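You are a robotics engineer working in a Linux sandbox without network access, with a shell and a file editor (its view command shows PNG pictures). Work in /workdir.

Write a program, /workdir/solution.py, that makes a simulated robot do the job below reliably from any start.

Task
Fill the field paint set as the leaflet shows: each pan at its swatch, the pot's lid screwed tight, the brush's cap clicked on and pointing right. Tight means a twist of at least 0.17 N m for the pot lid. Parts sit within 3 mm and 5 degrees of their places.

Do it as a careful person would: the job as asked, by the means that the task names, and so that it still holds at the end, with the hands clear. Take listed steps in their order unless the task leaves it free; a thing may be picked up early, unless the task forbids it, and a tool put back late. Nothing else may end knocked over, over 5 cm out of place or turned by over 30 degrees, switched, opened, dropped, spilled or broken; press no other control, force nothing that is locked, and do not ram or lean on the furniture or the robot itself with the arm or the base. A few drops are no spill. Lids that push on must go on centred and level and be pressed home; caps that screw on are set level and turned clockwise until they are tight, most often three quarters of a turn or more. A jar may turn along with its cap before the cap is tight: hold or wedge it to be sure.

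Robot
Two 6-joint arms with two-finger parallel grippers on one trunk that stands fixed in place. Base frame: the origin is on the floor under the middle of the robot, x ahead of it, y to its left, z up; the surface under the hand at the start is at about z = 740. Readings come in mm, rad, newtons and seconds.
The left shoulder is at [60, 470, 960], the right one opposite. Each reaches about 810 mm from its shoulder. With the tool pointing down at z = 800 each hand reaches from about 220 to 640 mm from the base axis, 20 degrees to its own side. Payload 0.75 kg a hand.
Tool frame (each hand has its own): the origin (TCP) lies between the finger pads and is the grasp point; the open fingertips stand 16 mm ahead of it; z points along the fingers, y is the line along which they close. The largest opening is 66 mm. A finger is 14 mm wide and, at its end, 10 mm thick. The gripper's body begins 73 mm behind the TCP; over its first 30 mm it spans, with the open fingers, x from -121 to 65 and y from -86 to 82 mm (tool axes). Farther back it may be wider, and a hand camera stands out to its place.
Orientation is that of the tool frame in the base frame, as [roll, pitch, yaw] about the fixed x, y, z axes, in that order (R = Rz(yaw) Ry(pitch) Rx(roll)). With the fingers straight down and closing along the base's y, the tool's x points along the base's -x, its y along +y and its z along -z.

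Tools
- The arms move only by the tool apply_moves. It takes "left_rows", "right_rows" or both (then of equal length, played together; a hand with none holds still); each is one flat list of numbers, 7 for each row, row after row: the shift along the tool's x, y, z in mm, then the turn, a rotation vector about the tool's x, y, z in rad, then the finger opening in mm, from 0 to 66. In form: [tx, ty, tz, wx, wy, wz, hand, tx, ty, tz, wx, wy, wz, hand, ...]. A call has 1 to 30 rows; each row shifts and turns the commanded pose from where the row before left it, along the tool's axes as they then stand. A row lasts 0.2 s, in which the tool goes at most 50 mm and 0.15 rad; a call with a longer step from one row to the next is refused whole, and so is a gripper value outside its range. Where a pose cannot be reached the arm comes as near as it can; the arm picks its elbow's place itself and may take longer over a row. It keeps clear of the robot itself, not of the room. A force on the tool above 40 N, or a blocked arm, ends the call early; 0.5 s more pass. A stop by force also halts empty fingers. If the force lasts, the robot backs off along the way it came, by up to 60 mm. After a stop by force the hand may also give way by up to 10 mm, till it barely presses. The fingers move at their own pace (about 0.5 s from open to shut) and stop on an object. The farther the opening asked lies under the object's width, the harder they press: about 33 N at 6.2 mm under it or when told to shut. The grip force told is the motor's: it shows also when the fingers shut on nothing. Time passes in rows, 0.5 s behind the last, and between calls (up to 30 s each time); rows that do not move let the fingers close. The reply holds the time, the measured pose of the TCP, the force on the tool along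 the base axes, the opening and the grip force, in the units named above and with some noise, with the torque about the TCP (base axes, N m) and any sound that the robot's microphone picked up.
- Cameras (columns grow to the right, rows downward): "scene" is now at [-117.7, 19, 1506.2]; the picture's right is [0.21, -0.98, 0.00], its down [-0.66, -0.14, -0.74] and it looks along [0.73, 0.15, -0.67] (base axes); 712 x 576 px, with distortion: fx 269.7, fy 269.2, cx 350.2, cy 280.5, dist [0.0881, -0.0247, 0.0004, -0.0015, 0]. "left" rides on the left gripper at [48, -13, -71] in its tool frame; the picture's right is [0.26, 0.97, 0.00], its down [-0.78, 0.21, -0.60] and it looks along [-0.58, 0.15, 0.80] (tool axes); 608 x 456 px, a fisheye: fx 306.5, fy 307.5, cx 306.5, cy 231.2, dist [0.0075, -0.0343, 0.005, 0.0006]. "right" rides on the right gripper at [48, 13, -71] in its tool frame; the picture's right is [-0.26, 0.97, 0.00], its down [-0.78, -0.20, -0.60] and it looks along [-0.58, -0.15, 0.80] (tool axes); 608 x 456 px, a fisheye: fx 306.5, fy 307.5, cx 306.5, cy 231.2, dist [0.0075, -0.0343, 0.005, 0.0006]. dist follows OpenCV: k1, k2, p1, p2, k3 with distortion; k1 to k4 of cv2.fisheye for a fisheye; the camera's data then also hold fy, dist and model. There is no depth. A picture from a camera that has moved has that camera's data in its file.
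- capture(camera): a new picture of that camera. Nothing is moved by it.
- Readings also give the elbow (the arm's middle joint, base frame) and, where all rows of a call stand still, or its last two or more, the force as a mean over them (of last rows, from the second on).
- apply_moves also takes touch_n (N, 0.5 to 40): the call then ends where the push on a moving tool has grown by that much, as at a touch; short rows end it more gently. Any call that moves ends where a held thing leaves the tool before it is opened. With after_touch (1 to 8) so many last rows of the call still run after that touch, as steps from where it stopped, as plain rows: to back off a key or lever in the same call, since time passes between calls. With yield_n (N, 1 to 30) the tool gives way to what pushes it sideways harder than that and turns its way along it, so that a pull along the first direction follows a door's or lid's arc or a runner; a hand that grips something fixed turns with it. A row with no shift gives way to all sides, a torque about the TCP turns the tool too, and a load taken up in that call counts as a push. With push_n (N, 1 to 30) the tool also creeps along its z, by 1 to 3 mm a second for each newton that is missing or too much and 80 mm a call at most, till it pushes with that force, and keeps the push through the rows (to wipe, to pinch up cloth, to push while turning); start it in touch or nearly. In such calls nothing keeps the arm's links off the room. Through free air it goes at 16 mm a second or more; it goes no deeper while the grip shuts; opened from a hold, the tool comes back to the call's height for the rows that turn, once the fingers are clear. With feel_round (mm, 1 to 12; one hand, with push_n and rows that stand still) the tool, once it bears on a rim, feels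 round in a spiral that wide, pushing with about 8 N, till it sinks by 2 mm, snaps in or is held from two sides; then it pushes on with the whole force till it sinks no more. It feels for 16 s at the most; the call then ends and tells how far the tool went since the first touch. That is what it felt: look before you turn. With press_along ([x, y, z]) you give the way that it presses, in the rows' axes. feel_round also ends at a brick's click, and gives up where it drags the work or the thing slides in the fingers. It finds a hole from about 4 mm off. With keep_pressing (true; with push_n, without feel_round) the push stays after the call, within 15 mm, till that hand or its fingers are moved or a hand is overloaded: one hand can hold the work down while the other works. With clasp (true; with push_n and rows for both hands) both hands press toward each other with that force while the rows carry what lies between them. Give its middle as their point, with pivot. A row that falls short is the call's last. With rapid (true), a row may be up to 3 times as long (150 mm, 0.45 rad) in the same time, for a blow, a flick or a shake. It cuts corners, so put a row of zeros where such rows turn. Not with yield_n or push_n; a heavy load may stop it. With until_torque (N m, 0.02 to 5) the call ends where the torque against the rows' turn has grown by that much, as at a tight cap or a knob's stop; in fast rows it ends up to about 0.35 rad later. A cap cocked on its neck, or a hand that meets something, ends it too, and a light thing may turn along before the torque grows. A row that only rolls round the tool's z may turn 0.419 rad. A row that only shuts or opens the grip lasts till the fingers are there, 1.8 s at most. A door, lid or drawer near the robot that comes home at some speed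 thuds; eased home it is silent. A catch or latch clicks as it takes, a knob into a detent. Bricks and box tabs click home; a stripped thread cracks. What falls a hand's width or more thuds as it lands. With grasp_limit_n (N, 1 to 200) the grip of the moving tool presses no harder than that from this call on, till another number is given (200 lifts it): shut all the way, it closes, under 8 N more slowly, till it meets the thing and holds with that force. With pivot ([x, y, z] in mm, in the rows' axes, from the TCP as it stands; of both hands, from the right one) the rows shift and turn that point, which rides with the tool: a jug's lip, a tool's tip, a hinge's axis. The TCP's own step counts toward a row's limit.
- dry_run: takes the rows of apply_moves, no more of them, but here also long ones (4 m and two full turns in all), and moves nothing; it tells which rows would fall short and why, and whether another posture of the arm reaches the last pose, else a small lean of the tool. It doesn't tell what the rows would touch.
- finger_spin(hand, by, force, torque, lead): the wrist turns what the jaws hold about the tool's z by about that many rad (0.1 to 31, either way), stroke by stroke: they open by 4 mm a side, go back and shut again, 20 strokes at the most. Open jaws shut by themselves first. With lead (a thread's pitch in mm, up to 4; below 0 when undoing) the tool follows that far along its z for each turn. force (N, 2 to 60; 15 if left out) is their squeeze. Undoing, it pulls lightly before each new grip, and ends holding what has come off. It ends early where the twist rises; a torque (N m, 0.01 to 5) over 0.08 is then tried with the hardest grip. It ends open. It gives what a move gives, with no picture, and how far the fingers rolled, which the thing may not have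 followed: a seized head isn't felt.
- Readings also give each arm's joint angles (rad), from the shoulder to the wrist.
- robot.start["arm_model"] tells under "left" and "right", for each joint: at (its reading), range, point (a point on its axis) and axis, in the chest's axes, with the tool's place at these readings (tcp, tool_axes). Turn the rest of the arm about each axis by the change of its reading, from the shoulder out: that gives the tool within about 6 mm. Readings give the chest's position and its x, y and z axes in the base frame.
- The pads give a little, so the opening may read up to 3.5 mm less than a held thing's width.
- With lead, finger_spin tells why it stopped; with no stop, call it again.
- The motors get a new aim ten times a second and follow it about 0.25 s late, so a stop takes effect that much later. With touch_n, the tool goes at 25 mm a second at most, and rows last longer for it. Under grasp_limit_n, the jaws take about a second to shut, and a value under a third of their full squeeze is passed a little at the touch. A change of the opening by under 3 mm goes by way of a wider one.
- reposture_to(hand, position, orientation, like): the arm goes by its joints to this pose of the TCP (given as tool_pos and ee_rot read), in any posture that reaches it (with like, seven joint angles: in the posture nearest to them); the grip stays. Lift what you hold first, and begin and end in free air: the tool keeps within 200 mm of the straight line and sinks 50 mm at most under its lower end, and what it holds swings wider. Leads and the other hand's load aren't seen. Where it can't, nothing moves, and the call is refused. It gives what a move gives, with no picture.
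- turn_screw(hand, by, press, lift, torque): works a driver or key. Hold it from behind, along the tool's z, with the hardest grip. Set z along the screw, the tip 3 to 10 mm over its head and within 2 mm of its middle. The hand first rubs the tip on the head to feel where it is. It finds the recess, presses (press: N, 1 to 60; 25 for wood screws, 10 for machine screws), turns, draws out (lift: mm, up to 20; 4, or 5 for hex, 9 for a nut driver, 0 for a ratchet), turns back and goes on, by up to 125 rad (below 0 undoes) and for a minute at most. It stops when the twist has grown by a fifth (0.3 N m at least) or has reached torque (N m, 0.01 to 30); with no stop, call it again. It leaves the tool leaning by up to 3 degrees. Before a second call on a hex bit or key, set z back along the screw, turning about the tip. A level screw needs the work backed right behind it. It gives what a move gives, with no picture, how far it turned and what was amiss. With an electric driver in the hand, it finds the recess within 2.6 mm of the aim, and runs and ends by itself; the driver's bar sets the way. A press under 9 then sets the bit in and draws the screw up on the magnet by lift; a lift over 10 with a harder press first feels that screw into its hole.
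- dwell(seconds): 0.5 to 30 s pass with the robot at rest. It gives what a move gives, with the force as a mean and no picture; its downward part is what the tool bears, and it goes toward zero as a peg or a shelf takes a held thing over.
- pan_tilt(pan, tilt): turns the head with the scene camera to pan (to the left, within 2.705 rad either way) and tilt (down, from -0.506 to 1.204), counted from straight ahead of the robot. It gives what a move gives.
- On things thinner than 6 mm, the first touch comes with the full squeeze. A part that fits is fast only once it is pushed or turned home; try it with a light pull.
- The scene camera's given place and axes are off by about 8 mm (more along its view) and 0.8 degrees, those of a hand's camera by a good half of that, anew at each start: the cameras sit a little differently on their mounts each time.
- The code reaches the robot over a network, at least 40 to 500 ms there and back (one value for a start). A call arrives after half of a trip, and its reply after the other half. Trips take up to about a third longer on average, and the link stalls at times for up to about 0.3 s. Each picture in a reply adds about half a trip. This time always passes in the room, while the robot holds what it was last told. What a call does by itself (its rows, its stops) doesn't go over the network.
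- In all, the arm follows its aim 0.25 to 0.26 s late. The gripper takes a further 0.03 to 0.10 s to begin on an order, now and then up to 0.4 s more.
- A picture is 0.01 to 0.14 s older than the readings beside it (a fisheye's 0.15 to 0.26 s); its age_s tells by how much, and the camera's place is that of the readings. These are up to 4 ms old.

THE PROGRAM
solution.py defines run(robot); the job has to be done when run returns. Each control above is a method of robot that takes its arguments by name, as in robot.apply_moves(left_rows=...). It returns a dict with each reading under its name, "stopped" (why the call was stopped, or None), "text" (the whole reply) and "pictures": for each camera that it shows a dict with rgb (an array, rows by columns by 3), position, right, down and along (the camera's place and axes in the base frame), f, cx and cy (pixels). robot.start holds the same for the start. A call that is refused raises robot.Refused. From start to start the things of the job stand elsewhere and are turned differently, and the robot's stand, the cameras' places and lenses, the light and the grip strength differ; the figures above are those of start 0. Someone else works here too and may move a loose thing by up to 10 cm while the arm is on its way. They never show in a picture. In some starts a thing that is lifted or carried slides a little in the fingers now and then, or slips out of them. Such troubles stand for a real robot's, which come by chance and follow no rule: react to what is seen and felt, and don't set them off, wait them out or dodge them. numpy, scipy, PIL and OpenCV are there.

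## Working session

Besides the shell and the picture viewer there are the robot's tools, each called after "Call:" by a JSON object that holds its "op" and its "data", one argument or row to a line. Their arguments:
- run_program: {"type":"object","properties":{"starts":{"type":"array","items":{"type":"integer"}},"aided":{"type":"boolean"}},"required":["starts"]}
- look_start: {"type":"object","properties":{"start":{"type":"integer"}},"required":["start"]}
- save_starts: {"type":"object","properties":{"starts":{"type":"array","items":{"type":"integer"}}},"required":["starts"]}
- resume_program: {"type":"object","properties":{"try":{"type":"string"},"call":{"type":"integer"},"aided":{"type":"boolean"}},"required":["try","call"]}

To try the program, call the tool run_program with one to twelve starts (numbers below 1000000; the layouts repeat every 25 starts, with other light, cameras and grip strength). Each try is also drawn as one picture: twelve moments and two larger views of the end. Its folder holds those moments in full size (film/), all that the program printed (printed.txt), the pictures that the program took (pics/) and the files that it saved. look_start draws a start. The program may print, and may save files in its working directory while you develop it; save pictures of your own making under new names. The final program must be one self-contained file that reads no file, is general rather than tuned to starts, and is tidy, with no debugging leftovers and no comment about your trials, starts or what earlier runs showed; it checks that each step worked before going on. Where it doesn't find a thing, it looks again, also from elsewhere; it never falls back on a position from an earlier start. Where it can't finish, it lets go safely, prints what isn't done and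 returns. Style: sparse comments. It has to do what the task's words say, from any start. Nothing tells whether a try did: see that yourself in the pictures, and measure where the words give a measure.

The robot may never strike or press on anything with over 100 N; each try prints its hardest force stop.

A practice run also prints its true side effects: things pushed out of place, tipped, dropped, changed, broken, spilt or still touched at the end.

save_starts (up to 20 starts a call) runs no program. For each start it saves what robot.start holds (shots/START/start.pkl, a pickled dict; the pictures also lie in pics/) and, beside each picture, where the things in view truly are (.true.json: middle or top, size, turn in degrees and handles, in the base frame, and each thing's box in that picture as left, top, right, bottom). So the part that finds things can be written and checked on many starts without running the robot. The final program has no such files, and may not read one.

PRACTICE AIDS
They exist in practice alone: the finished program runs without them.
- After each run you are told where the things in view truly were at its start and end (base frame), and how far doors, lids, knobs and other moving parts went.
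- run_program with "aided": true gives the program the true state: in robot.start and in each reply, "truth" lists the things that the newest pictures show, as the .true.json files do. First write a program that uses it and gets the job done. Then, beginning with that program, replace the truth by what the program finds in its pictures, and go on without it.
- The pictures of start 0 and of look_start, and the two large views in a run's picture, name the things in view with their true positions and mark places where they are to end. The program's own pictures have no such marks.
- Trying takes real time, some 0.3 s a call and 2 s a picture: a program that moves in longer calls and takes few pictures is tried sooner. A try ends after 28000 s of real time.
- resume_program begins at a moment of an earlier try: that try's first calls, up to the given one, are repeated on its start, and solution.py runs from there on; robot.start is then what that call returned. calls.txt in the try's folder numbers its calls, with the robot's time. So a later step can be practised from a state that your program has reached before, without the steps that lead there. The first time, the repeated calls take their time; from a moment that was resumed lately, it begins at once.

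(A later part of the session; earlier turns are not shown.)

```bash
cd /workdir; mkdir -p dev/img; cat > /tmp/t.py <<'E'
import json,glob,pickle,cv2,numpy as np
for s in [0,1,4,8]:
    d=pickle.load(open(f'shots/{s}/start.pkl','rb'))
    im=d['pictures']['scene']['rgb']
    cv2.imwrite(f'dev/img/sc{s}.png',cv2.resize(im[:,:,::-1],None,fx=2,fy=2,interpolation=cv2.INTER_CUBIC))
E
python3 /tmp/t.py
```

```text
(no output)
```

View /workdir/dev/img/sc4.png

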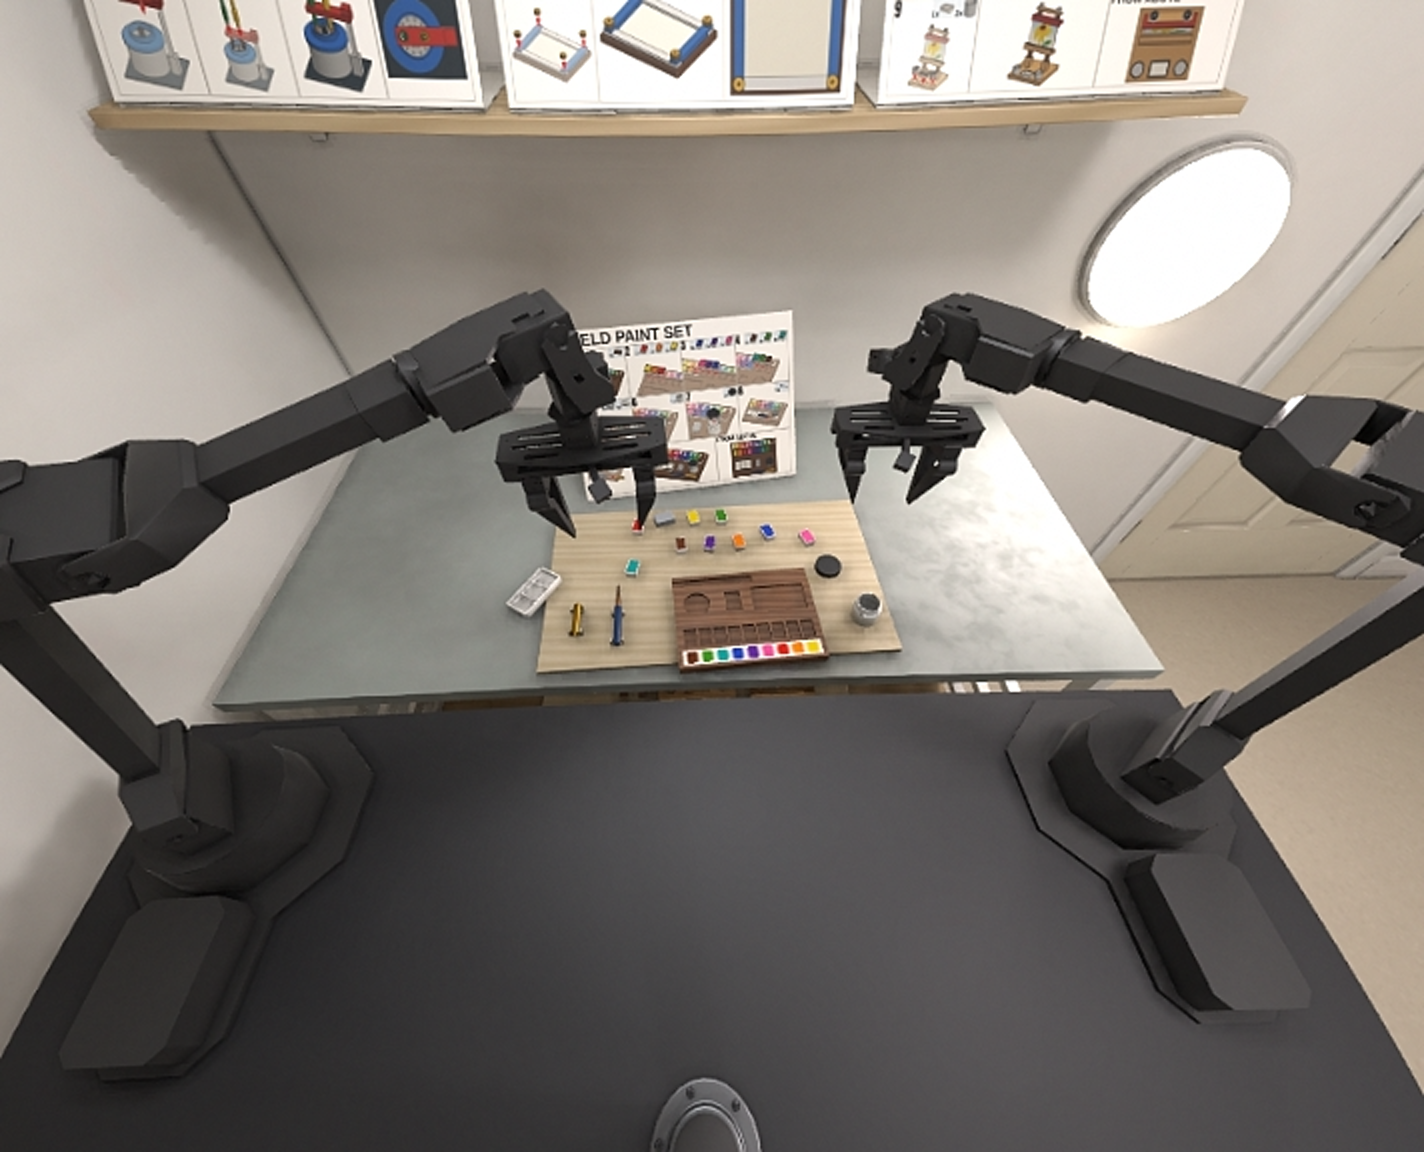

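```bash
cd /workdir; cat > dev/truth.py <<'E'
import json,glob,pickle
def truth(s):
    th={}
    for f in glob.glob(f'/workdir/shots/{s}/pics/*.true.json'):
        for t in json.load(open(f))['things']:
            th[t['name']]=t
    return th
if __name__=='__main__':
  for s in range(25):
    th=truth(s)
    f=lambda n:(lambda t:f"{t['centre'][0]:.0f},{t['centre'][1]:.0f} y{t['yaw']:.0f}"+(f" T{t['tilt']}" if t['tilt'] not in(0,90) else ''))(th[n]) if n in th else '?'
    print(s,len(th),'|'.join(n.split()[-1]+' '+f(n) for n in ['paint set base','mixing plate','grey eraser','water pot','pot lid','pocket brush','brush cap']))
    odd=[(n,t['centre'],t['tilt']) for n,t in th.items() if 'pan' in n and (t['tilt']!=0 or t['centre'][2]!=757)]
    if odd: print('    ',odd)
    P=[t['centre'] for n,t in th.items() if 'pan' in n]
    import numpy as np
    P=np.array(P); D=np.linalg.norm(P[:,None]-P[None],axis=2)+np.eye(len(P))*999
    print('      pans x',P[:,0].min(),P[:,0].max(),'y',P[:,1].min(),P[:,1].max(),'mind',D.min().round())
E
python3 dev/truth.py
```

```text
0 16 base 390,81 y-94|plate 375,401 y130 T7|eraser 576,-49 y-95|pot 373,-153 y171|lid 457,-166 y62|brush 390,241 y-94|cap 389,306 y-94
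      pans x 502.0 597.0 y -99.0 202.0 mind 51.0
1 16 base 390,-10 y-90|plate 547,215 y85|eraser 540,-267 y165|pot 319,-225 y109|lid 414,-255 y-45|brush 378,149 y-90|cap 372,214 y-90
      pans x 446.0 587.0 y -158.0 94.0 mind 52.0
2 16 base 391,-69 y-92|plate 508,234 y131 T9|eraser 539,-351 y147|pot 290,-306 y116|lid 435,-241 y49|brush 384,91 y-92|cap 381,156 y-92
      pans x 518.0 610.0 y -224.0 56.0 mind 45.0
3 16 base 384,-23 y-92|plate 484,262 y34 T12|eraser 538,-306 y-22|pot 317,-202 y-8|lid 385,-192 y-2|brush 379,137 y-92|cap 375,202 y-92
      pans x 495.0 579.0 y -160.0 115.0 mind 52.0
4 16 base 349,-88 y94|plate 417,259 y145 T10|eraser 575,45 y-163|pot 350,-279 y-38|lid 451,-240 y-88|brush 362,117 y-88|cap 354,182 y-88
      pans x 459.0 575.0 y -213.0 98.0 mind 51.0
5 16 base 389,57 y-91|plate 471,331 y117|eraser 394,-232 y-146 T23|pot 337,-185 y163|lid 439,-131 y-105|brush 380,216 y-91|cap 375,281 y-91
      pans x 510.0 604.0 y -98.0 166.0 mind 46.0
6 16 base 376,-7 y-89|plate 383,315 y-58 T7|eraser 320,-279 y78|pot 344,-208 y-89|lid 429,-234 y0|brush 361,152 y-89|cap 354,217 y-89
      pans x 504.0 598.0 y -188.0 131.0 mind 52.0
7 16 base 371,-6 y-89|plate 538,240 y12|eraser 557,-256 y171|pot 310,-183 y129|lid 437,-253 y-133|brush 356,153 y-89|cap 349,217 y-89
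      pans x 487.0 582.0 y -153.0 94.0 mind 47.0
8 16 base 340,-60 y-90|plate 434,242 y-170 T12|eraser 369,-349 y45 T23|pot 282,-253 y-8|lid 441,-278 y2|brush 328,99 y-90|cap 322,164 y-90
      pans x 456.0 564.0 y -219.0 51.0 mind 47.0
9 16 base 340,-71 y-89|plate 559,171 y-38|eraser 479,-311 y14|pot 345,-275 y45|lid 409,-270 y-89|brush 325,88 y-89|cap 318,153 y-89
      pans x 468.0 536.0 y -216.0 35.0 mind 39.0
10 16 base 388,-30 y-88|plate 401,262 y36 T12|eraser 533,-220 y-22|pot 375,-265 y104|lid 448,-186 y-164|brush 372,129 y-88|cap 364,194 y-88
      pans x 504.0 603.0 y -161.0 78.0 mind 51.0
11 16 base 390,-10 y-90|plate 335,303 y129 T8|eraser 302,-229 y-84|pot 371,-194 y-93|lid 434,-257 y-158|brush 378,149 y-90|cap 372,214 y-90
      pans x 506.0 585.0 y -165.0 116.0 mind 52.0
12 16 base 340,-60 y-90|plate 557,131 y-83|eraser 464,-181 y148|pot 241,-249 y14|lid 443,-302 y-49|brush 328,99 y-90|cap 322,164 y-90
      pans x 470.0 535.0 y -195.0 44.0 mind 52.0
13 16 base 340,-60 y-90|plate 411,168 y-45|eraser 521,-361 y172|pot 347,-272 y81|lid 455,-286 y-106|brush 328,99 y-90|cap 322,164 y-90
      pans x 470.0 545.0 y -213.0 44.0 mind 52.0
14 16 base 381,-5 y-92|plate 505,265 y163|eraser 523,-225 y-77|pot 311,-223 y-2|lid 406,-248 y13|brush 375,155 y-92|cap 372,220 y-92
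      pans x 494.0 577.0 y -167.0 123.0 mind 42.0
15 16 base 391,-34 y-94|plate 562,228 y90|eraser 438,-334 y100 T29|pot 394,-191 y-168|lid 473,-200 y82|brush 390,126 y-94|cap 389,191 y-94
      pans x 513.0 605.0 y -186.0 61.0 mind 52.0
16 16 base 390,-10 y-90|plate 452,261 y110|eraser 282,-223 y107 T25|pot 347,-252 y85|lid 461,-259 y118|brush 378,149 y-90|cap 372,214 y-90
      pans x 506.0 593.0 y -194.0 78.0 mind 39.0
17 16 base 387,-15 y-89|plate 584,262 y66|eraser 377,-216 y-161|pot 305,-197 y-159|lid 442,-261 y-159|brush 372,144 y-89|cap 365,209 y-89
      pans x 515.0 608.0 y -162.0 93.0 mind 52.0
18 16 base 391,-15 y-93|plate 560,282 y-54 T9|eraser 600,-227 y174|pot 363,-236 y64|lid 464,-232 y0|brush 386,145 y-93|cap 384,210 y-93
      pans x 514.0 604.0 y -185.0 107.0 mind 56.0
19 16 base 340,-60 y-90|plate 519,231 y-138 T11|eraser 589,-270 y-161|pot 310,-211 y177|lid 443,-280 y111|brush 328,99 y-90|cap 322,164 y-90
      pans x 461.0 535.0 y -167.0 60.0 mind 43.0
20 16 base 342,22 y-89|plate 417,289 y143|eraser 419,-265 y-26 T25|pot 323,-146 y14|lid 413,-141 y-83|brush 328,181 y-89|cap 321,246 y-89
      pans x 454.0 538.0 y -120.0 127.0 mind 52.0
21 16 base 374,-57 y-91|plate 329,261 y-126 T7|eraser 602,-165 y165|pot 353,-275 y-170|lid 442,-302 y72|brush 364,102 y-91|cap 359,167 y-91
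      pans x 480.0 570.0 y -236.0 76.0 mind 52.0
22 16 base 385,-24 y-90|plate 495,248 y-141|eraser 611,-301 y-43|pot 302,-225 y-71|lid 450,-224 y-90|brush 373,136 y-90|cap 367,201 y-90
      pans x 504.0 609.0 y -201.0 80.0 mind 45.0
23 16 base 384,-31 y-88|plate 525,158 y-179|eraser 541,-315 y48 T23|pot 294,-272 y29|lid 440,-274 y67|brush 366,127 y-88|cap 357,192 y-88
      pans x 475.0 609.0 y -175.0 78.0 mind 47.0
24 16 base 390,40 y-90|plate 530,223 y116|eraser 607,-160 y-14|pot 354,-186 y-156|lid 481,-192 y-176|brush 378,199 y-90|cap 372,264 y-90
      pans x 510.0 585.0 y -123.0 144.0 mind 49.0
```

```bash
cd /workdir; cat > solution.py <<'E'
import time, os, pickle
import numpy as np
from scipy.spatial.transform import Rotation as Rot
np.set_printoptions(precision=2, suppress=True, linewidth=150)

DOWN = np.diag([-1.0, 1.0, -1.0])

def run(robot):
    print(os.getcwd(), os.listdir('.'), os.path.exists('/workdir/dev'))
    print([m for m in dir(robot) if not m.startswith('_')])
    st = {'r': robot.start}
    cmd = {}
    for h in ('left', 'right'):
        r = robot.start
        cmd[h] = [np.array(r[h + '_tool_pos']), Rot.from_euler('xyz', r[h + '_ee_rot']).as_matrix()]
    def go(h, p, R, w=66, hold=2, **kw):
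        p0, R0 = cmd[h]
        rv = Rot.from_matrix(R0.T @ R).as_rotvec()
        n = int(max(1, np.ceil(np.linalg.norm(p - p0) / 40), np.ceil(np.linalg.norm(rv) / 0.14)))
        rows = []
        Rk = R0
        for k in range(n):
            rows += list(Rk.T @ (p - p0) / n) + list(rv / n) + [w]
            Rk = Rk @ Rot.from_rotvec(rv / n).as_matrix()
        rows += [0, 0, 0, 0, 0, 0, w] * hold
        t = time.time()
        r = getattr(robot, 'apply_moves')(**{h + '_rows': [float(v) for v in rows]}, **kw)
        cmd[h] = [np.array(p, float), R]
        Rm = Rot.from_euler('xyz', r[h + '_ee_rot']).as_matrix()
        print(h, 'dt %.2f' % (time.time() - t), 'err', np.array(r[h + '_tool_pos']) - p, np.degrees(Rot.from_matrix(Rm @ R.T).as_rotvec()), r['stopped'], list(r['pictures']))
        return r
    def pitch(a):
        return Rot.from_euler('y', -a, degrees=True).as_matrix() @ DOWN
    r = go('right', np.array([330, -330, 1000.]), DOWN)
    print(r['text']); print(r.keys()); print(r.get('truth'))
    for p, a in [((480, 130, 950), 30), ((540, 130, 930), 35), ((560, 180, 880), 35), ((560, 60, 880), 35), ((570, 60, 960), 35), ((570, 180, 960), 35)]:
        go('left', np.array(p, float), pitch(a))
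        t = time.time()
        r = robot.capture(camera='left')
        print('capture', time.time() - t, r.keys())
    print(r['text'])
    go('left', np.array([400, 130, 950.]), DOWN)
    for p, a in [((400, 90, 860), -20), ((440, 90, 830), 0),((400, 270, 830), 0)]:
        go('left', np.array(p, float), pitch(a))
        r = robot.capture(camera='left')
    go('left', np.array([400, 330, 1000.]), DOWN)
    r = robot.capture(camera='scene')
E
```

```text
(no output)
```

Call:
{"op": "run_program", "data": {
  "starts": [0],
  "aided": true
}}

```text
start 0: the program ran to its end; ended at 24 s after 22 calls; force stops 0; side effects: none; picture: runs/004_start0/film.png
truly, at the start (base frame, mm): paint set base middle [390.0, 81.0, 760.0], turned -94.0 degrees; yellow full pan middle [587.0, 93.0, 757.0], turned -85.0 degrees; orange full pan middle [525.0, -21.0, 757.0], turned 112.0 degrees; red full pan middle [590.0, 145.0, 757.0], turned -108.0 degrees; pink full pan middle [502.0, -98.0, 757.0], turned -4.0 degrees; purple full pan middle [531.0, 30.0, 757.0], turned -77.0 degrees; blue full pan middle [574.0, -99.0, 757.0], turned 111.0 degrees; teal full pan middle [551.0, 202.0, 757.0], turned -117.0 degrees; green full pan middle [597.0, 5.0, 757.0], turned -91.0 degrees; brown full pan middle [524.0, 123.0, 757.0], turned -90.0 degrees; mixing plate middle [375.0, 401.0, 753.0], turned 130.0 degrees; grey eraser middle [576.0, -49.0, 758.0], turned -95.0 degrees; water pot middle [373.0, -153.0, 771.0], turned 171.0 degrees; pocket brush middle [390.0, 241.0, 765.0], turned -94.0 degrees; pot lid middle [457.0, -166.0, 757.0], turned 62.0 degrees; brush cap middle [389.0, 306.0, 765.0], turned -94.0 degrees
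truly, at the end (base frame, mm): paint set base middle [389.0, 9.0, 760.0], turned -94.0 degrees; yellow full pan middle [587.0, 93.0, 757.0], turned -85.0 degrees; orange full pan middle [525.0, -21.0, 757.0], turned 112.0 degrees; red full pan middle [590.0, 145.0, 757.0], turned -108.0 degrees; pink full pan middle [502.0, -98.0, 757.0], turned -4.0 degrees; purple full pan middle [531.0, 30.0, 757.0], turned -77.0 degrees; blue full pan middle [574.0, -99.0, 757.0], turned 111.0 degrees; teal full pan middle [551.0, 202.0, 757.0], turned -117.0 degrees; green full pan middle [597.0, 5.0, 757.0], turned -91.0 degrees; brown full pan middle [524.0, 123.0, 757.0], turned -90.0 degrees; mixing plate middle [375.0, 401.0, 753.0], turned 130.0 degrees; grey eraser middle [576.0, -49.0, 758.0], turned -95.0 degrees; water pot middle [373.0, -153.0, 771.0], turned 171.0 degrees; pocket brush middle [390.0, 241.0, 765.0], turned -94.0 degrees; pot lid middle [457.0, -166.0, 757.0], turned 62.0 degrees; brush cap middle [389.0, 306.0, 765.0], turned -94.0 degrees
_z': [751.0, 764.0]}, {'name': 'teal full pan', 'centre': [551.0, 202.0, 757.0], 'size': [19.0, 30.0, 13.0], 'yaw': -117.0, 'tilt': 0, 'foot_top_z': [751.0, 764.0]}, {'name': 'green full pan', 'centre': [597.0, 5.0, 757.0], 'size': [19.0, 30.0, 13.0], 'yaw': -91.0, 'tilt': 0, 'foot_top_z': [751.0, 764.0]}, {'name': 'brown full pan', 'centre': [524.0, 123.0, 757.0], 'size': [19.0, 30.0, 13.0], 'yaw': -90.0, 'tilt': 0, 'foot_top_z': [751.0, 764.0]}, {'name': 'mixing plate', 'centre': [375.0, 401.0, 753.0], 'size': [85.0, 48.0, 14.0], 'yaw': 130.0, 'tilt': 7, 'foot_top_z': [740.0, 766.0]}, {'name': 'grey eraser', 'centre': [576.0, -49.0, 758.0], 'size': [24.0, 36.0, 14.0], 'yaw': -95.0, 'tilt': 0, 'foot_top_z': [751.0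, 765.0]}, {'name': 'water pot', 'centre': [373.0, -153.0, 771.0], 'size': [42.0, 42.0, 40.0], 'yaw': 171.0, 'tilt': 0, 'foot_top_z': [751.0, 791.0]}, {'name': 'pocket brush', 'centre': [390.0, 241.0, 765.0], 'size': [12.0, 12.0, 116.0], 'yaw': -94.0, 'tilt': 90, 'foot_top_z': [758.0, 772.0]}, {'name': 'pot lid', 'centre': [457.0, -166.0, 757.0], 'size': [44.0, 44.0, 12.0], 'yaw': 62.0, 'tilt': 0, 'foot_top_z': [751.0, 763.0]}, {'name': 'brush cap', 'centre': [389.0, 306.0, 765.0], 'size': [12.0, 12.0, 54.0], 'yaw': -94.0, 'tilt': 90, 'foot_top_z': [758.0, 772.0]}]
left dt 1.25 err [-4.6  4.4  1.5] [0.33 0.49 0.15] None []
capture 2.0560483932495117 dict_keys(['stopped', 'text', 'taken', 'truth', 'pictures'])
left dt 1.46 err [-4.6  2.1  1.8] [0.22 0.51 0.24] None []
capture 2.3622241020202637 dict_keys(['stopped', 'text', 'taken', 'truth', 'pictures'])
left dt 1.10 err [ 3.8 -0.8  5.1] [-0.31 -0.18  0.22] None []
capture 1.8545613288879395 dict_keys(['stopped', 'text', 'taken', 'truth', 'pictures'])
left dt 1.07 err [1.9 1.4 0.6] [0.17 0.11 0.08] None []
capture 1.9862756729125977 dict_keys(['stopped', 'text', 'taken', 'truth', 'pictures'])
left dt 1.06 err [ 0.4 -0.1  5.4] [0.17 0.11 0.03] None []
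capture 2.2330739498138428 dict_keys(['stopped', 'text', 'taken', 'truth', 'pictures'])
left dt 0.99 err [ -2.6  -1.8 -15.8] [1.17 1.59 0.19] None []
capture 1.8689024448394775 dict_keys(['stopped', 'text', 'taken', 'truth', 'pictures'])
taken
left dt 1.34 err [  4.2   2.1 -14.4] [ 1.52  0.68 -0.21] None []
left dt 1.10 err [ 3.1 -0.3  2.5] [ 0.19 -0.58  0.14] None []
left dt 1.92 err [  0.    1.5 -16.4] [ 1.52  1.49 -0.05] None []
left dt 1.22 err [-0.8 -1.2 -8.5] [0.66 1.2  0.03] None []
left dt 1.66 err [  1.6  -1.9 -10.6] [0.49 1.49 0.08] None []
```

```bash
cd /workdir; ls -R runs/004_start0; cut -c1-1200 runs/004_start0/printed.txt | head -40; cat runs/004_start0/calls.txt | cut -c1-200
```

```text
runs/004_start0:
calls.txt
film
film.png
pics
printed.txt
solution.py

runs/004_start0/film:
00_0s.png
01_6s.png
02_6s.png
03_12s.png
04_12s.png
05_18s.png
06_18s.png
07_24s.png
08_24s.png
09_24s.png
10_24s.png
11_24s.png

runs/004_start0/pics:
000_left.json
000_left.png
000_right.json
000_right.png
000_scene.json
000_scene.png
003_left.json
003_left.png
006_left.json
006_left.png
008_left.json
008_left.png
010_left.json
010_left.png
013_left.json
013_left.png
015_left.json
015_left.png
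019_left.json
019_left.png
021_left.json
021_left.png
023_left.json
023_left.png
026_scene.json
026_scene.png
/workdir/runs/004_start0 ['.link', 'solution.py', 'printed.txt', 'pics'] True
['Refused', 'start']
right dt 1.53 err [-0.1  1.5 -3.4] [-0.03  0.97 -0.21] None []
time_s: 2.5
left_tool_pos: [364.6, 259.2, 998.9]
left_ee_rot: [3.135, -0.007, 3.14]
left_ft_force: [-0.3, -0.4, -0.1]
left_mean force: [0.16, 0.23, 0.04]
left_moment: [-0.05, -0.04, 0.04]
left_gripper_width: 66.0
left_gripper_force: 0.0
left_joint angles: [0.606, 0.061, 0.0, 1.702, -0.002, 1.389, 0.602]
left_elbow: [124.5, 427.2, 1257.4]
right_tool_pos: [329.9, -328.5, 996.6]
right_ee_rot: [-3.141, -0.017, 3.138]
right_ft_force: [3.2, 1.8, 0.8]
right_mean force: [3.06, 1.63, 0.71]
right_moment: [-0.12, 0.11, 0.01]
right_gripper_width: 66.0
right_gripper_force: 0.1
right_joint angles: [0.478, -0.145, 0.0, 1.948, 0.009, 1.353, 0.48]
right_elbow: [73.1, -463.4, 1266.7]
right joints allow a turn about the tool's z of: [2.443, -3.491]
chest position: [0.1, -0.0, 960.2]
chest axes: [[1.0, 0.0, 0.0], [0.0, 1.0, 0.0], [0.0, 0.0, 1.0]]
head pan, tilt: [0.209, 0.735]
dict_keys(['stopped', 'text', 'time_s', 'left_tool_pos', 'left_ee_rot', 'left_ft_force', 'left_mean force', 'left_moment', 'left_gripper_width', 'left_gripper_force', 'left_joint angles', 'left_elbow', 'right_tool_pos', 'right_ee_rot', 'right_ft_force', 'right_mean force', 'right_moment', 'right_gripper_width', 'right_gripper_force', 'right_joint angles', 'right_elbow', "right joints allow a turn about the tool's z of", 'chest position', 'chest axes', 'head pan, tilt', 'truth', 'pictures'])
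[{'name': 'paint set base', 'centre': [390.0, 81.0, 760.0], 'size': [226.0, 170.0, 18.0], 'yaw': -94.0, 'tilt': 0, 'foot_top_z': [751.0, 769.0]}, {'name': 'yellow full pan', 'centre': [587.0, 93.0, 757.0], 'size': [19.0, 30.0, 13.0], 'yaw': -85.0, 'tilt': 0, 'foot_top_z': [751.0, 764.0]}, {'name': 'orange full pan', 'centre': [525.0, -21.0, 757.0], 'size': [19.0, 30.0, 13.0], 'yaw': 112.0, 'tilt': 0, 'foot_top_z': [751.0, 764.0]}, {'name': 'red full pan', 'centre': [590.0, 145.0, 757.0], 'size': [19.0, 30.0, 13.0], 'yaw': -108.0, 'tilt': 0, 'foot_top_z': [751.0, 764.0]}, {'name': 'pink full pan', 'centre': [502.0, -98.0, 757.0], 'size': [19.0, 30.0, 13.0], 'yaw': -4.0, 'tilt': 0, 'foot_top_z': [751.0, 764.0]}, {'name': 'purple full pan', 'centre': [531.0, 30.0, 757.0], 'size': [19.0, 30.0, 13.0], 'yaw': -77.0, 'tilt': 0, 'foot_top_z': [751.0, 764.0]}, {'name': 'blue full pan', 'centre': [574.0, -99.0, 757.0], 'size': [19.0, 30.0, 13.0], 'yaw': 111.0, 'tilt': 0, 'foot_top_z': [751.0, 764.0]}, {'name': 'teal full pan', 'centre': [551.0, 202.0, 757.0], 'size': [19.0, 30.0, 13.0], 'yaw': -117.0, 'tilt': 0, 'foot_top_z': [751.0, 764.0]}, {'name': 'green full pan', 'centre': [597.0, 5.0,
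left dt 1.25 err [-4.6  4.4  1.5] [0.33 0.49 0.15] None []
capture 2.0560483932495117 dict_keys(['stopped', 'text', 'taken', 'truth', 'pictures'])
left dt 1.46 err [-4.6  2.1  1.8] [0.22 0.51 0.24] None []
capture 2.3622241020202637 dict_keys(['stopped', 'text', 'taken', 'truth', 'pictures'])
left dt 1.10 err [ 3.8 -0.8  5.1] [-0.31 -0.18  0.22] None []
capture 1.8545613288879395 dict_keys(['stopped', 'text', 'taken', 'truth', 'pictures'])
left dt 1.07 err [1.9 1.4 0.6] [0.17 0.11 0.08] None []
capture 1.9862756729125977 dict_keys(['stopped', 'text', 'taken', 'truth', 'pictures'])
left dt 1.06 err [ 0.4 -0.1  5.4] [0.17 0.11 0.03] None []
capture 2.2330739498138428 dict_keys(['stopped', 'text', 'taken', 'truth', 'pictures'])
left dt 0.99 err [ -2.6  -1.8 -15.8] [1.17 1.59 0.19] None []
capture 1.8689024448394775 dict_keys(['stopped', 'text', 'taken', 'truth', 'pictures'])
1 2.5 s apply_moves
2 4.5 s apply_moves
3 4.7 s capture
4 6.2 s apply_moves
5 6.3 s capture
6 7.9 s apply_moves
7 8.0 s capture
8 9.8 s apply_moves
9 10.0 s capture
10 11.8 s apply_moves
11 11.9 s capture
12 13.6 s apply_moves
13 13.8 s capture
14 15.9 s apply_moves
15 17.6 s apply_moves
16 17.8 s capture
17 19.5 s apply_moves
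18 19.6 s capture
19 21.8 s apply_moves
20 21.9 s capture
21 24.1 s apply_moves
22 24.2 s capture
```

View /workdir/runs/004_start0/film.png

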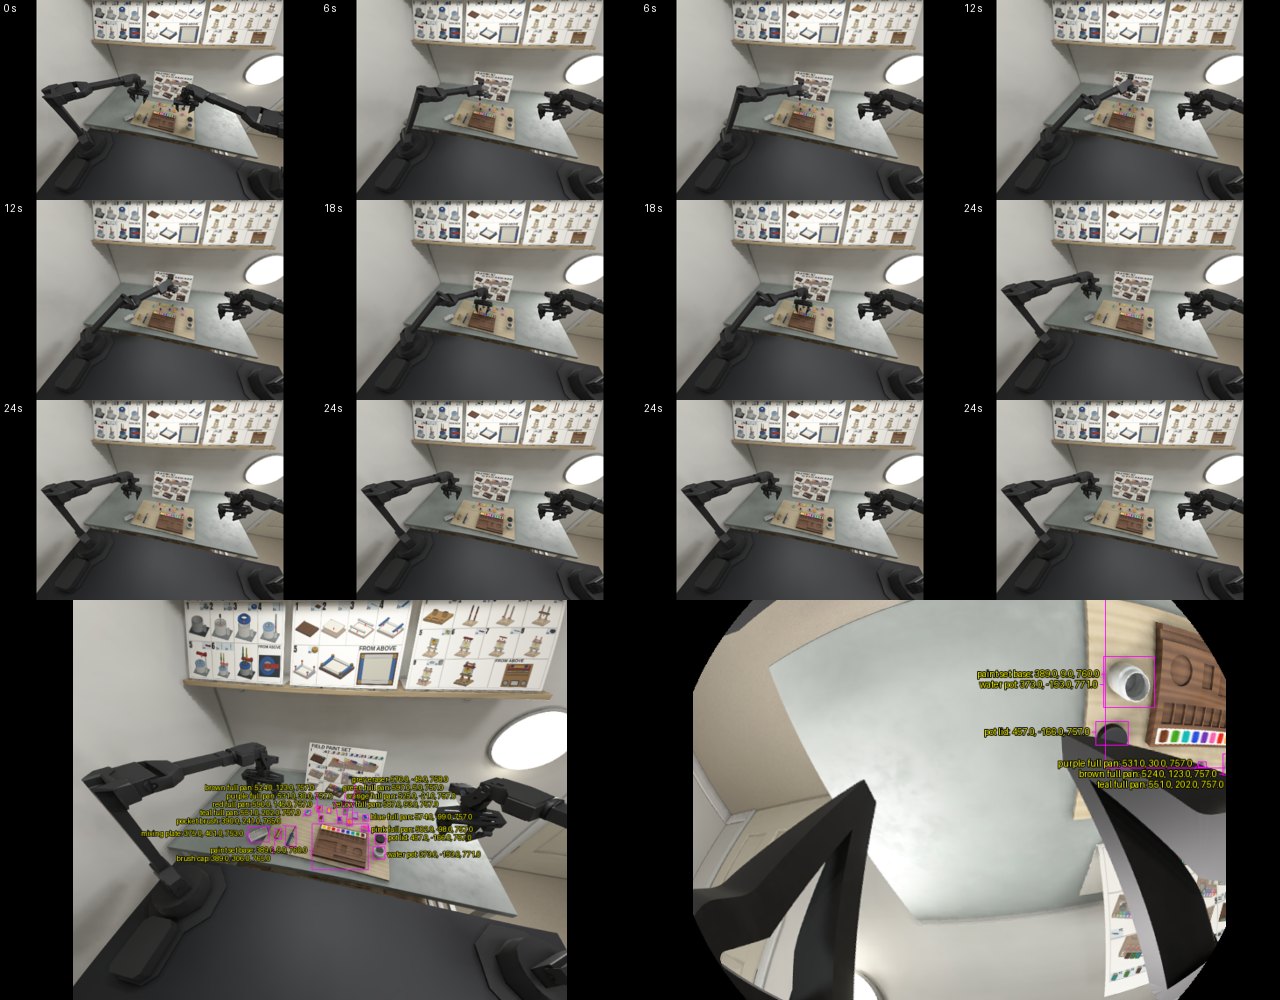

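```bash
cd /workdir; cat > dev/sheet.py <<'E'
import sys,cv2,numpy as np
# sheet.py out cols scale rot files...
out,cols,scale,rot=sys.argv[1],int(sys.argv[2]),float(sys.argv[3]),int(sys.argv[4])
ims=[]
for f in sys.argv[5:]:
    im=cv2.imread(f)
    if rot: im=im[::-1,::-1].copy()
    im=cv2.resize(im,None,fx=scale,fy=scale,interpolation=cv2.INTER_CUBIC if scale>1 else cv2.INTER_AREA)
    cv2.putText(im,f.split('/')[-1][:-4],(5,16),0,0.55,(0,0,255),2)
    ims.append(im)
H=max(i.shape[0] for i in ims);W=max(i.shape[1] for i in ims)
rows=(len(ims)+cols-1)//cols
S=np.zeros((rows*H,cols*W,3),np.uint8)
for k,i in enumerate(ims): S[k//cols*H:k//cols*H+i.shape[0],k%cols*W:k%cols*W+i.shape[1]]=i
cv2.imwrite(out,S)
E
P=runs/004_start0/pics; python3 dev/sheet.py dev/img/a.png 3 1 1 $P/003_left.png $P/006_left.png $P/008_left.png $P/010_left.png $P/013_left.png $P/015_left.png $P/019_left.png $P/021_left.png $P/023_left.png
```

```text
(no output)
```

View /workdir/dev/img/a.png

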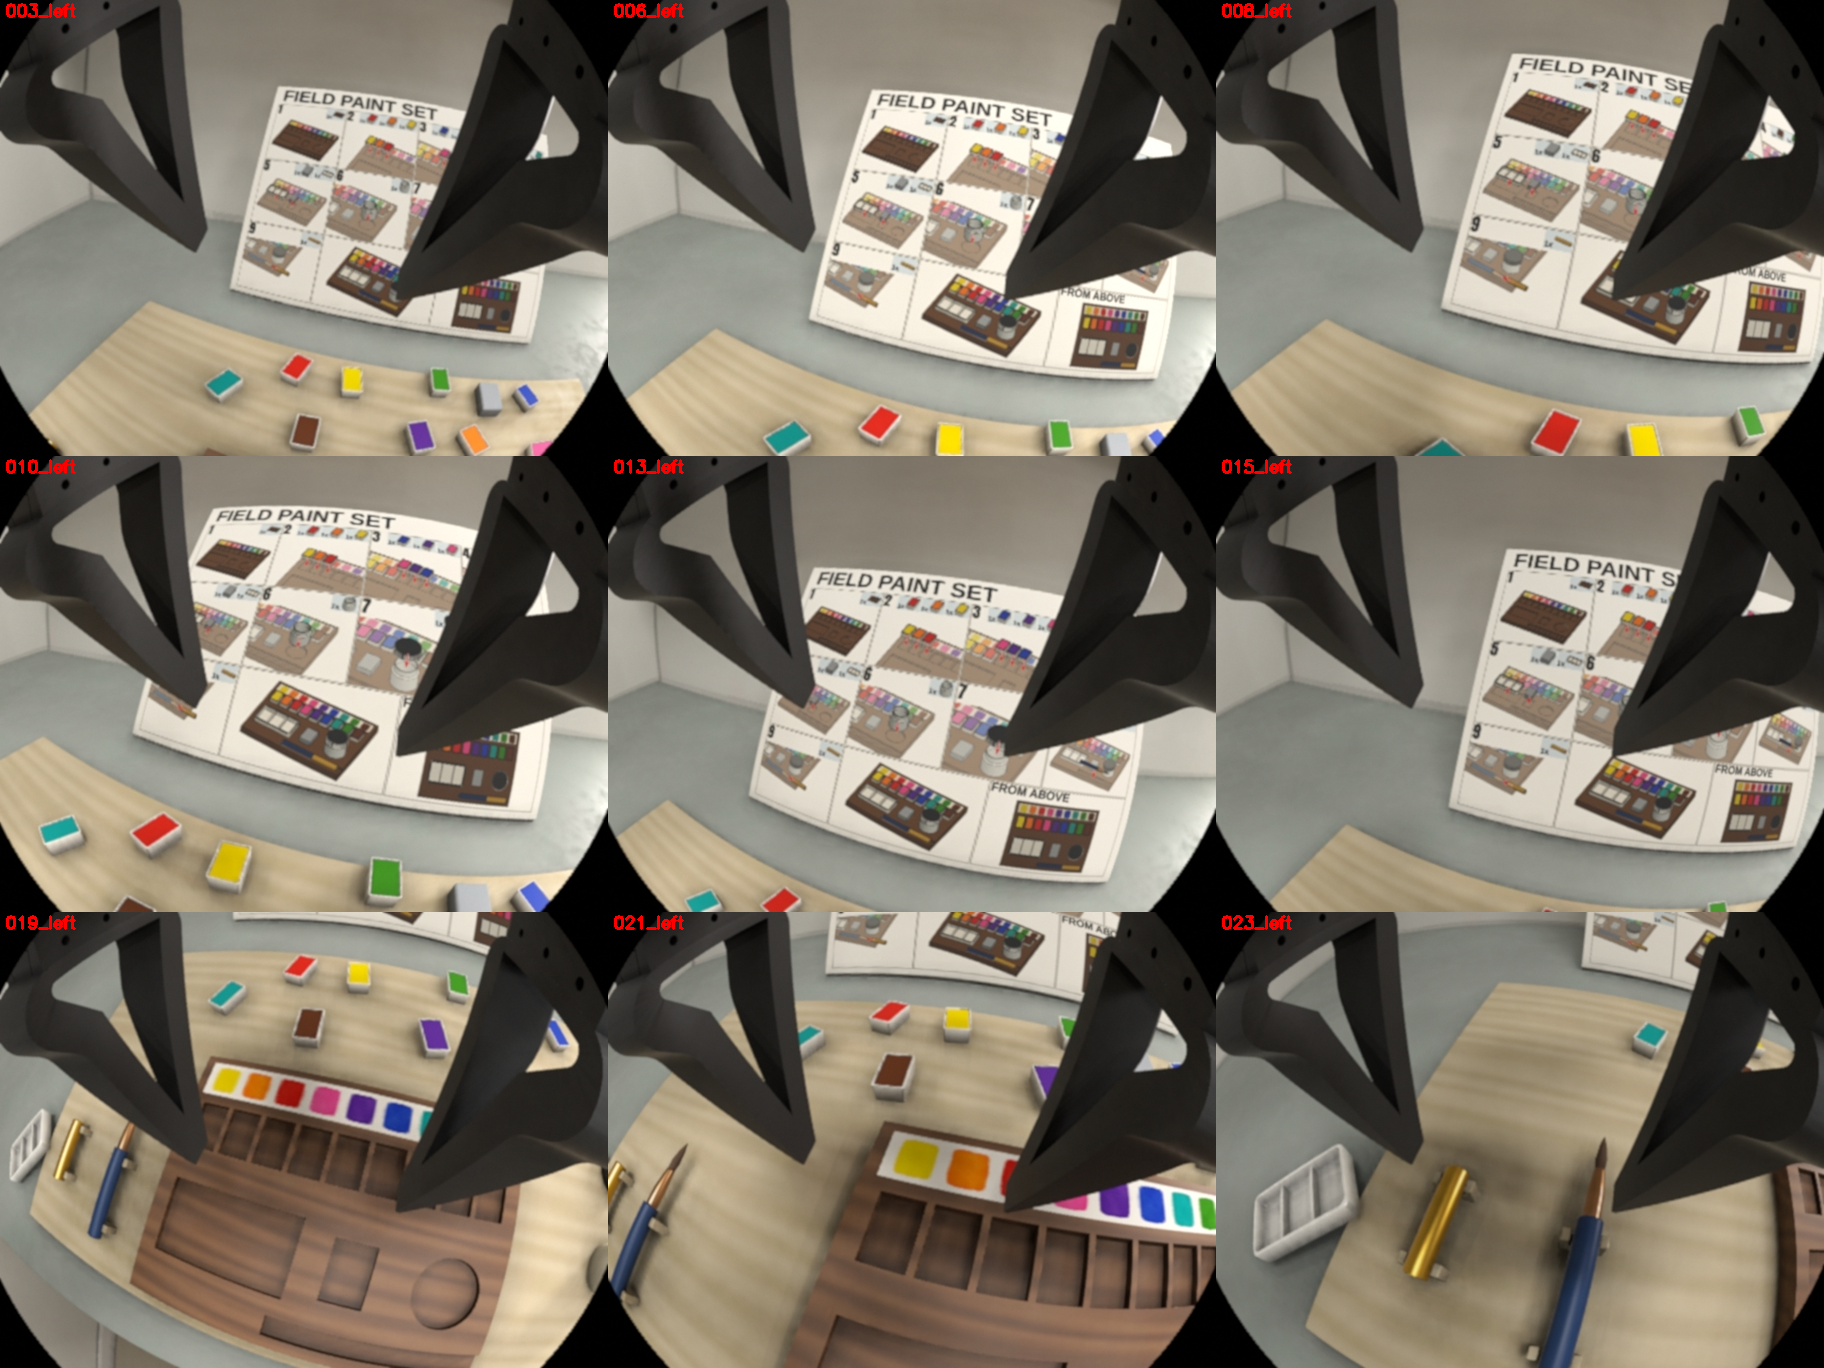

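```bash
cd /workdir; cat > dev/cam.py <<'E'
import json,cv2,numpy as np
class Cam:
    def __init__(s,d):
        s.p=np.array(d['position'],float)
        R=np.array([d['right'],d['down'],d['along']],float).T
        u,_,vt=np.linalg.svd(R); s.R=u@vt
        s.K=np.array([[d['f'],0,d['cx']],[0,d['fy'],d['cy']],[0,0,1.]])
        s.D=np.array(d['dist'],float); s.fish=d['model']=='fisheye'
        s.rgb=d.get('rgb')
    def proj(s,P):
        P=np.asarray(P,float); q=(P-s.p)@s.R
        if s.fish:
            r=np.hypot(q[...,0],q[...,1])+1e-9; t=np.arctan2(r,q[...,2]); t2=t*t
            k=t*(1+t2*(s.D[0]+t2*(s.D[1]+t2*(s.D[2]+t2*s.D[3]))))/r
            x,y=q[...,0]*k,q[...,1]*k
        else:
            x,y=q[...,0]/q[...,2],q[...,1]/q[...,2]; r2=x*x+y*y
            k1,k2,p1,p2,k3=s.D; k=1+r2*(k1+r2*(k2+r2*k3))
            x,y=x*k+2*p1*x*y+p2*(r2+2*x*x),y*k+p1*(r2+2*y*y)+2*p2*x*y
        return np.stack([x*s.K[0,0]+s.K[0,2],y*s.K[1,1]+s.K[1,2]],-1)
    def ray(s,uv):
        uv=np.asarray(uv,float); sh=uv.shape[:-1]
        if s.fish:
            x=(uv[...,0]-s.K[0,2])/s.K[0,0]; y=(uv[...,1]-s.K[1,2])/s.K[1,1]
            rd=np.hypot(x,y)+1e-12; t=rd.copy()
            for _ in range(12):
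                t2=t*t; t=rd/(1+t2*(s.D[0]+t2*(s.D[1]+t2*(s.D[2]+t2*s.D[3]))))
            q=np.stack([x/rd*np.sin(t),y/rd*np.sin(t),np.cos(t)],-1)
        else:
            n=cv2.undistortPoints(uv.reshape(-1,1,2),s.K,s.D).reshape(*sh,2)
            q=np.concatenate([n,np.ones(sh+(1,))],-1); q/=np.linalg.norm(q,axis=-1,keepdims=True)
        return q@s.R.T
    def onz(s,uv,z):
        d=s.ray(uv); return s.p+d*((z-s.p[2])/d[...,2])[...,None]
def load(path):
    path=path[:-4] if path.endswith('.png') else path
    d=json.load(open(path+'.json')); d['rgb']=cv2.imread(path+'.png')[:,:,::-1].copy()
    return Cam(d)
def tri(cs,uvs):
    A=np.zeros((3,3));b=np.zeros(3)
    for c,uv in zip(cs,uvs):
        d=c.ray(np.array(uv,float));M=np.eye(3)-np.outer(d,d);A+=M;b+=M@c.p
    return np.linalg.solve(A,b)
E
cat > /tmp/t.py <<'E'
import sys; sys.path.insert(0,'/workdir/dev')
from cam import *
np.set_printoptions(precision=1,suppress=True)
P='runs/004_start0/pics/'
cs=[load(P+n+'_left') for n in('003','008','010','013')]
off=[(0,0),(1216,0),(0,456),(608,456)]
def f(pts): 
    uv=[(607-(x-o[0]),455-(y-o[1])) for (x,y),o in zip(pts,off)]
    X=tri(cs,uv); print(X,[ (c.proj(X)-u).round(0) for c,u in zip(cs,uv)])
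f([(279,86),(1513,54),(213,508),(815,568)])
f([(230,289),(1442,309),(133,735),(750,795)])
f([(530,341),(1810,362),(535,818),(1107,880)])
E
python3 /tmp/t.py
```

```text
[863.2 262.8 994.3] [array([0., 0.]), array([-2., -4.]), array([-3.,  1.]), array([4., 2.])]
[709.8 260.4 728.4] [array([0., 1.]), array([-0., -5.]), array([-3.,  2.]), array([3., 1.])]
[ 686.9 -167.9  751.6] [array([ 0., -1.]), array([-1., -4.]), array([-2.,  2.]), array([2., 4.])]
```

```bash
cd /workdir; cat > dev/mot.py <<'E'
import time
import numpy as np
from scipy.spatial.transform import Rotation as Rot
np.set_printoptions(precision=2, suppress=True, linewidth=150)
DOWN = np.diag([-1.0, 1.0, -1.0])
def ori(pitch=0,yaw=0,roll=0):
    return Rot.from_euler('xyz',[roll,-pitch,yaw],degrees=True).as_matrix()@DOWN
class M:
    def __init__(s,robot):
        s.robot=robot; r=s.r=robot.start
        s.cmd={h:[np.array(r[h+'_tool_pos']),Rot.from_euler('xyz',r[h+'_ee_rot']).as_matrix()] for h in('left','right')}
        s.w={h:66 for h in s.cmd}
    def go(s,h,p,R=None,w=None,hold=2,step=40,tag='',**kw):
        p=np.array(p,float); p0,R0=s.cmd[h]
        if R is None: R=R0
        if w is None: w=s.w[h]
        s.w[h]=w
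        rv=Rot.from_matrix(R0.T@R).as_rotvec()
        n=int(max(1,np.ceil(np.linalg.norm(p-p0)/step),np.ceil(np.linalg.norm(rv)/0.14)))
        rows=[];Rk=R0
        for k in range(n):
            rows+=list(Rk.T@(p-p0)/n)+list(rv/n)+[w]
            Rk=Rk@Rot.from_rotvec(rv/n).as_matrix()
        rows+=[0,0,0,0,0,0,w]*hold
        t=time.time()
        r=s.r=s.robot.apply_moves(**{h+'_rows':[float(v) for v in rows]},**kw)
        s.cmd[h]=[p,R]
        Rm=Rot.from_euler('xyz',r[h+'_ee_rot']).as_matrix()
        print(tag,h,'dt %.2f'%(time.time()-t),'pos',np.array(r[h+'_tool_pos']),'err',np.array(r[h+'_tool_pos'])-p,np.degrees(Rot.from_matrix(Rm@R.T).as_rotvec()),'F',r.get(h+'_mean force',r[h+'_ft_force']),'w',r[h+'_gripper_width'],r['stopped'])
        return r
E
cat > solution.py <<'E'
import sys; sys.path.insert(0,'/workdir/dev')
from mot import *
def run(robot):
    m=M(robot)
    m.go('right',(330,-330,1000),DOWN)
    n=np.array([0.866,0,-0.5])
    def at(y,v):  # point on the leaflet
        return np.array([700+(y-45)*0.05,y,740])+v*np.array([0.5,0,0.866])
    m.go('left',(520,200,1000),ori(35,-15))
    for y,v in [(200,250),(90,250),(90,160),(200,160),(200,90),(60,90)]:
        m.go('left',at(y,v)-n*70,ori(35,-15)); robot.capture(camera='left')
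    m.go('left',(520,200,1000),ori(35,-15))
    m.go('left',(330,330,1000),DOWN)
    m.go('right',(520,-130,1000),ori(35,15))
    for y,v in [(-120,250),(-10,250),(-10,160),(-120,160),(-110,90),(20,90)]:
        m.go('right',at(y,v)-n*70,ori(35,15)); robot.capture(camera='right')
    m.go('right',(520,-130,1000),ori(35,15))
E
```

```text
(no output)
```

Call:
{"op": "run_program", "data": {
  "starts": [0]
}}

```text
start 0: the program ran to its end; ended at 36 s after 30 calls; force stops 0; side effects: none; picture: runs/005_start0/film.png
truly, at the start (base frame, mm): paint set base middle [390.0, 81.0, 760.0], turned -94.0 degrees; yellow full pan middle [587.0, 93.0, 757.0], turned -85.0 degrees; orange full pan middle [525.0, -21.0, 757.0], turned 112.0 degrees; red full pan middle [590.0, 145.0, 757.0], turned -108.0 degrees; pink full pan middle [502.0, -98.0, 757.0], turned -4.0 degrees; purple full pan middle [531.0, 30.0, 757.0], turned -77.0 degrees; blue full pan middle [574.0, -99.0, 757.0], turned 111.0 degrees; teal full pan middle [551.0, 202.0, 757.0], turned -117.0 degrees; green full pan middle [597.0, 5.0, 757.0], turned -91.0 degrees; brown full pan middle [524.0, 123.0, 757.0], turned -90.0 degrees; mixing plate middle [375.0, 401.0, 753.0], turned 130.0 degrees; grey eraser middle [576.0, -49.0, 758.0], turned -95.0 degrees; water pot middle [373.0, -153.0, 771.0], turned 171.0 degrees; pocket brush middle [390.0, 241.0, 765.0], turned -94.0 degrees; pot lid middle [457.0, -166.0, 757.0], turned 62.0 degrees; brush cap middle [389.0, 306.0, 765.0], turned -94.0 degrees
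truly, at the end (base frame, mm): paint set base middle [390.0, 81.0, 760.0], turned -94.0 degrees; yellow full pan middle [587.0, 93.0, 757.0], turned -85.0 degrees; orange full pan middle [525.0, -21.0, 757.0], turned 112.0 degrees; red full pan middle [590.0, 145.0, 757.0], turned -108.0 degrees; pink full pan middle [502.0, -98.0, 757.0], turned -4.0 degrees; purple full pan middle [531.0, 30.0, 757.0], turned -77.0 degrees; blue full pan middle [574.0, -99.0, 757.0], turned 111.0 degrees; teal full pan middle [551.0, 202.0, 757.0], turned -117.0 degrees; green full pan middle [597.0, 5.0, 757.0], turned -91.0 degrees; brown full pan middle [524.0, 123.0, 757.0], turned -90.0 degrees; mixing plate middle [375.0, 401.0, 753.0], turned 130.0 degrees; grey eraser middle [576.0, -49.0, 758.0], turned -95.0 degrees; water pot middle [373.0, -153.0, 771.0], turned 171.0 degrees; pocket brush middle [390.0, 241.0, 765.0], turned -94.0 degrees; pot lid middle [457.0, -166.0, 757.0], turned 62.0 degrees; brush cap middle [389.0, 306.0, 765.0], turned -94.0 degrees
 right dt 2.06 pos [ 329.9 -328.5  996.6] err [-0.1  1.5 -3.4] [-0.03  0.97 -0.21] F [3.06, 1.63, 0.71] w 66.0 None
 left dt 1.34 pos [ 512.6  202.6 1000. ] err [-7.4  2.6  0. ] [-0.2   0.46  0.37] F [-3.57, 1.81, -0.9] w 66.0 None
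 left dt 1.15 pos [690.1 201.7 998.8] err [-82.03   1.7    7.3 ] [-0.46 -0.18  0.01] F [-4.2, 1.7, -0.8] w 66.0 None
 left dt 0.80 pos [690.6 201.5 985.7] err [-76.03 111.5   -5.8 ] [-0.02  0.95 -0.11] F [0.5, 0.0, -0.1] w 66.0 None
 left dt 1.40 pos [642.1 198.8 892.9] err [-79.53 108.8  -20.66] [0.76 2.16 0.13] F [5.97, -3.01, -0.74] w 66.0 None
 left dt 1.37 pos [647. 306. 902.] err [-80.13 106.   -11.56] [0.05 2.17 0.07] F [5.47, -1.69, -0.39] w 66.0 None
 left dt 1.20 pos [609.9 307.4 842.9] err [-82.23 107.4  -10.04] [0.07 1.87 0.14] F [4.37, -0.63, -1.43] w 66.0 None
 left dt 1.44 pos [607.8 168.6 858.2] err [-77.33 108.6    5.26] [-0.23  0.17  0.  ] F [-3.76, 3.01, 0.36] w 66.0 None
 left dt 1.84 pos [441.2 307.2 996.5] err [-78.8 107.2  -3.5] [-0.08  0.55  0.03] F [2.6, -1.98, -0.03] w 66.0 None
 left dt 2.37 pos [251.  432.4 999.7] err [-79.  102.4  -0.3] [-0.44 -0.29 -0.21] F [2.62, -0.63, 0.6] w 66.0 None
 right dt 1.88 pos [ 516.6 -134.1 1004.6] err [-3.4 -4.1  4.6] [ 0.24  0.47 -0.05] F [-2.26, -2.23, -0.37] w 66.0 None
 right dt 1.46 pos [ 646.6 -125.2 1001.8] err [-109.53   -5.2    10.3 ] [ 0.56  0.02 -0.03] F [-2.2, -2.9, -0.5] w 66.0 None
 right dt 0.92 pos [ 646.9 -125.2 1001.5] err [-114.73 -115.2    10.  ] [ 0.56  0.02 -0.15] F [-0.7, -1.2, -0.1] w 66.0 None
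 right dt 1.59 pos [ 600.4 -124.6  898.7] err [-116.23 -114.6   -14.86] [-0.98  2.04 -0.06] F [5.69, 3.87, -1.03] w 66.0 None
 right dt 1.35 pos [ 593.6 -233.6  901.6] err [-117.53 -113.6   -11.96] [-0.35  1.97 -0.07] F [4.59, 2.13, -0.67] w 66.0 None
 right dt 1.25 pos [ 557.  -226.4  851.3] err [-119.63 -116.4    -1.64] [ 0.01  1.   -0.12] F [2.66, 1.31, -0.65] w 66.0 None
 right dt 1.71 pos [564.6 -92.7 864.3] err [-118.53 -112.7    11.36] [ 0.54 -0.1  -0.06] F [-2.88, -2.92, 0.26] w 66.0 None
 right dt 1.55 pos [ 405.5 -242.8 1002.5] err [-114.5 -112.8    2.5] [0.18 0.34 0.11] F [2.31, 2.3, -0.1] w 66.0 None
```

```bash
cd /workdir; P=runs/005_start0/pics; ls $P/*.png; python3 dev/sheet.py dev/img/a.png 3 1 1 $(ls $P/*.png | grep -v 000_)
```

```text
runs/005_start0/pics/000_left.png
runs/005_start0/pics/000_right.png
runs/005_start0/pics/000_scene.png
runs/005_start0/pics/005_left.png
runs/005_start0/pics/007_left.png
runs/005_start0/pics/009_left.png
runs/005_start0/pics/012_left.png
runs/005_start0/pics/014_left.png
runs/005_start0/pics/016_left.png
runs/005_start0/pics/023_right.png
runs/005_start0/pics/025_right.png
runs/005_start0/pics/027_right.png
runs/005_start0/pics/029_right.png
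runs/005_start0/pics/032_right.png
runs/005_start0/pics/034_right.png
```

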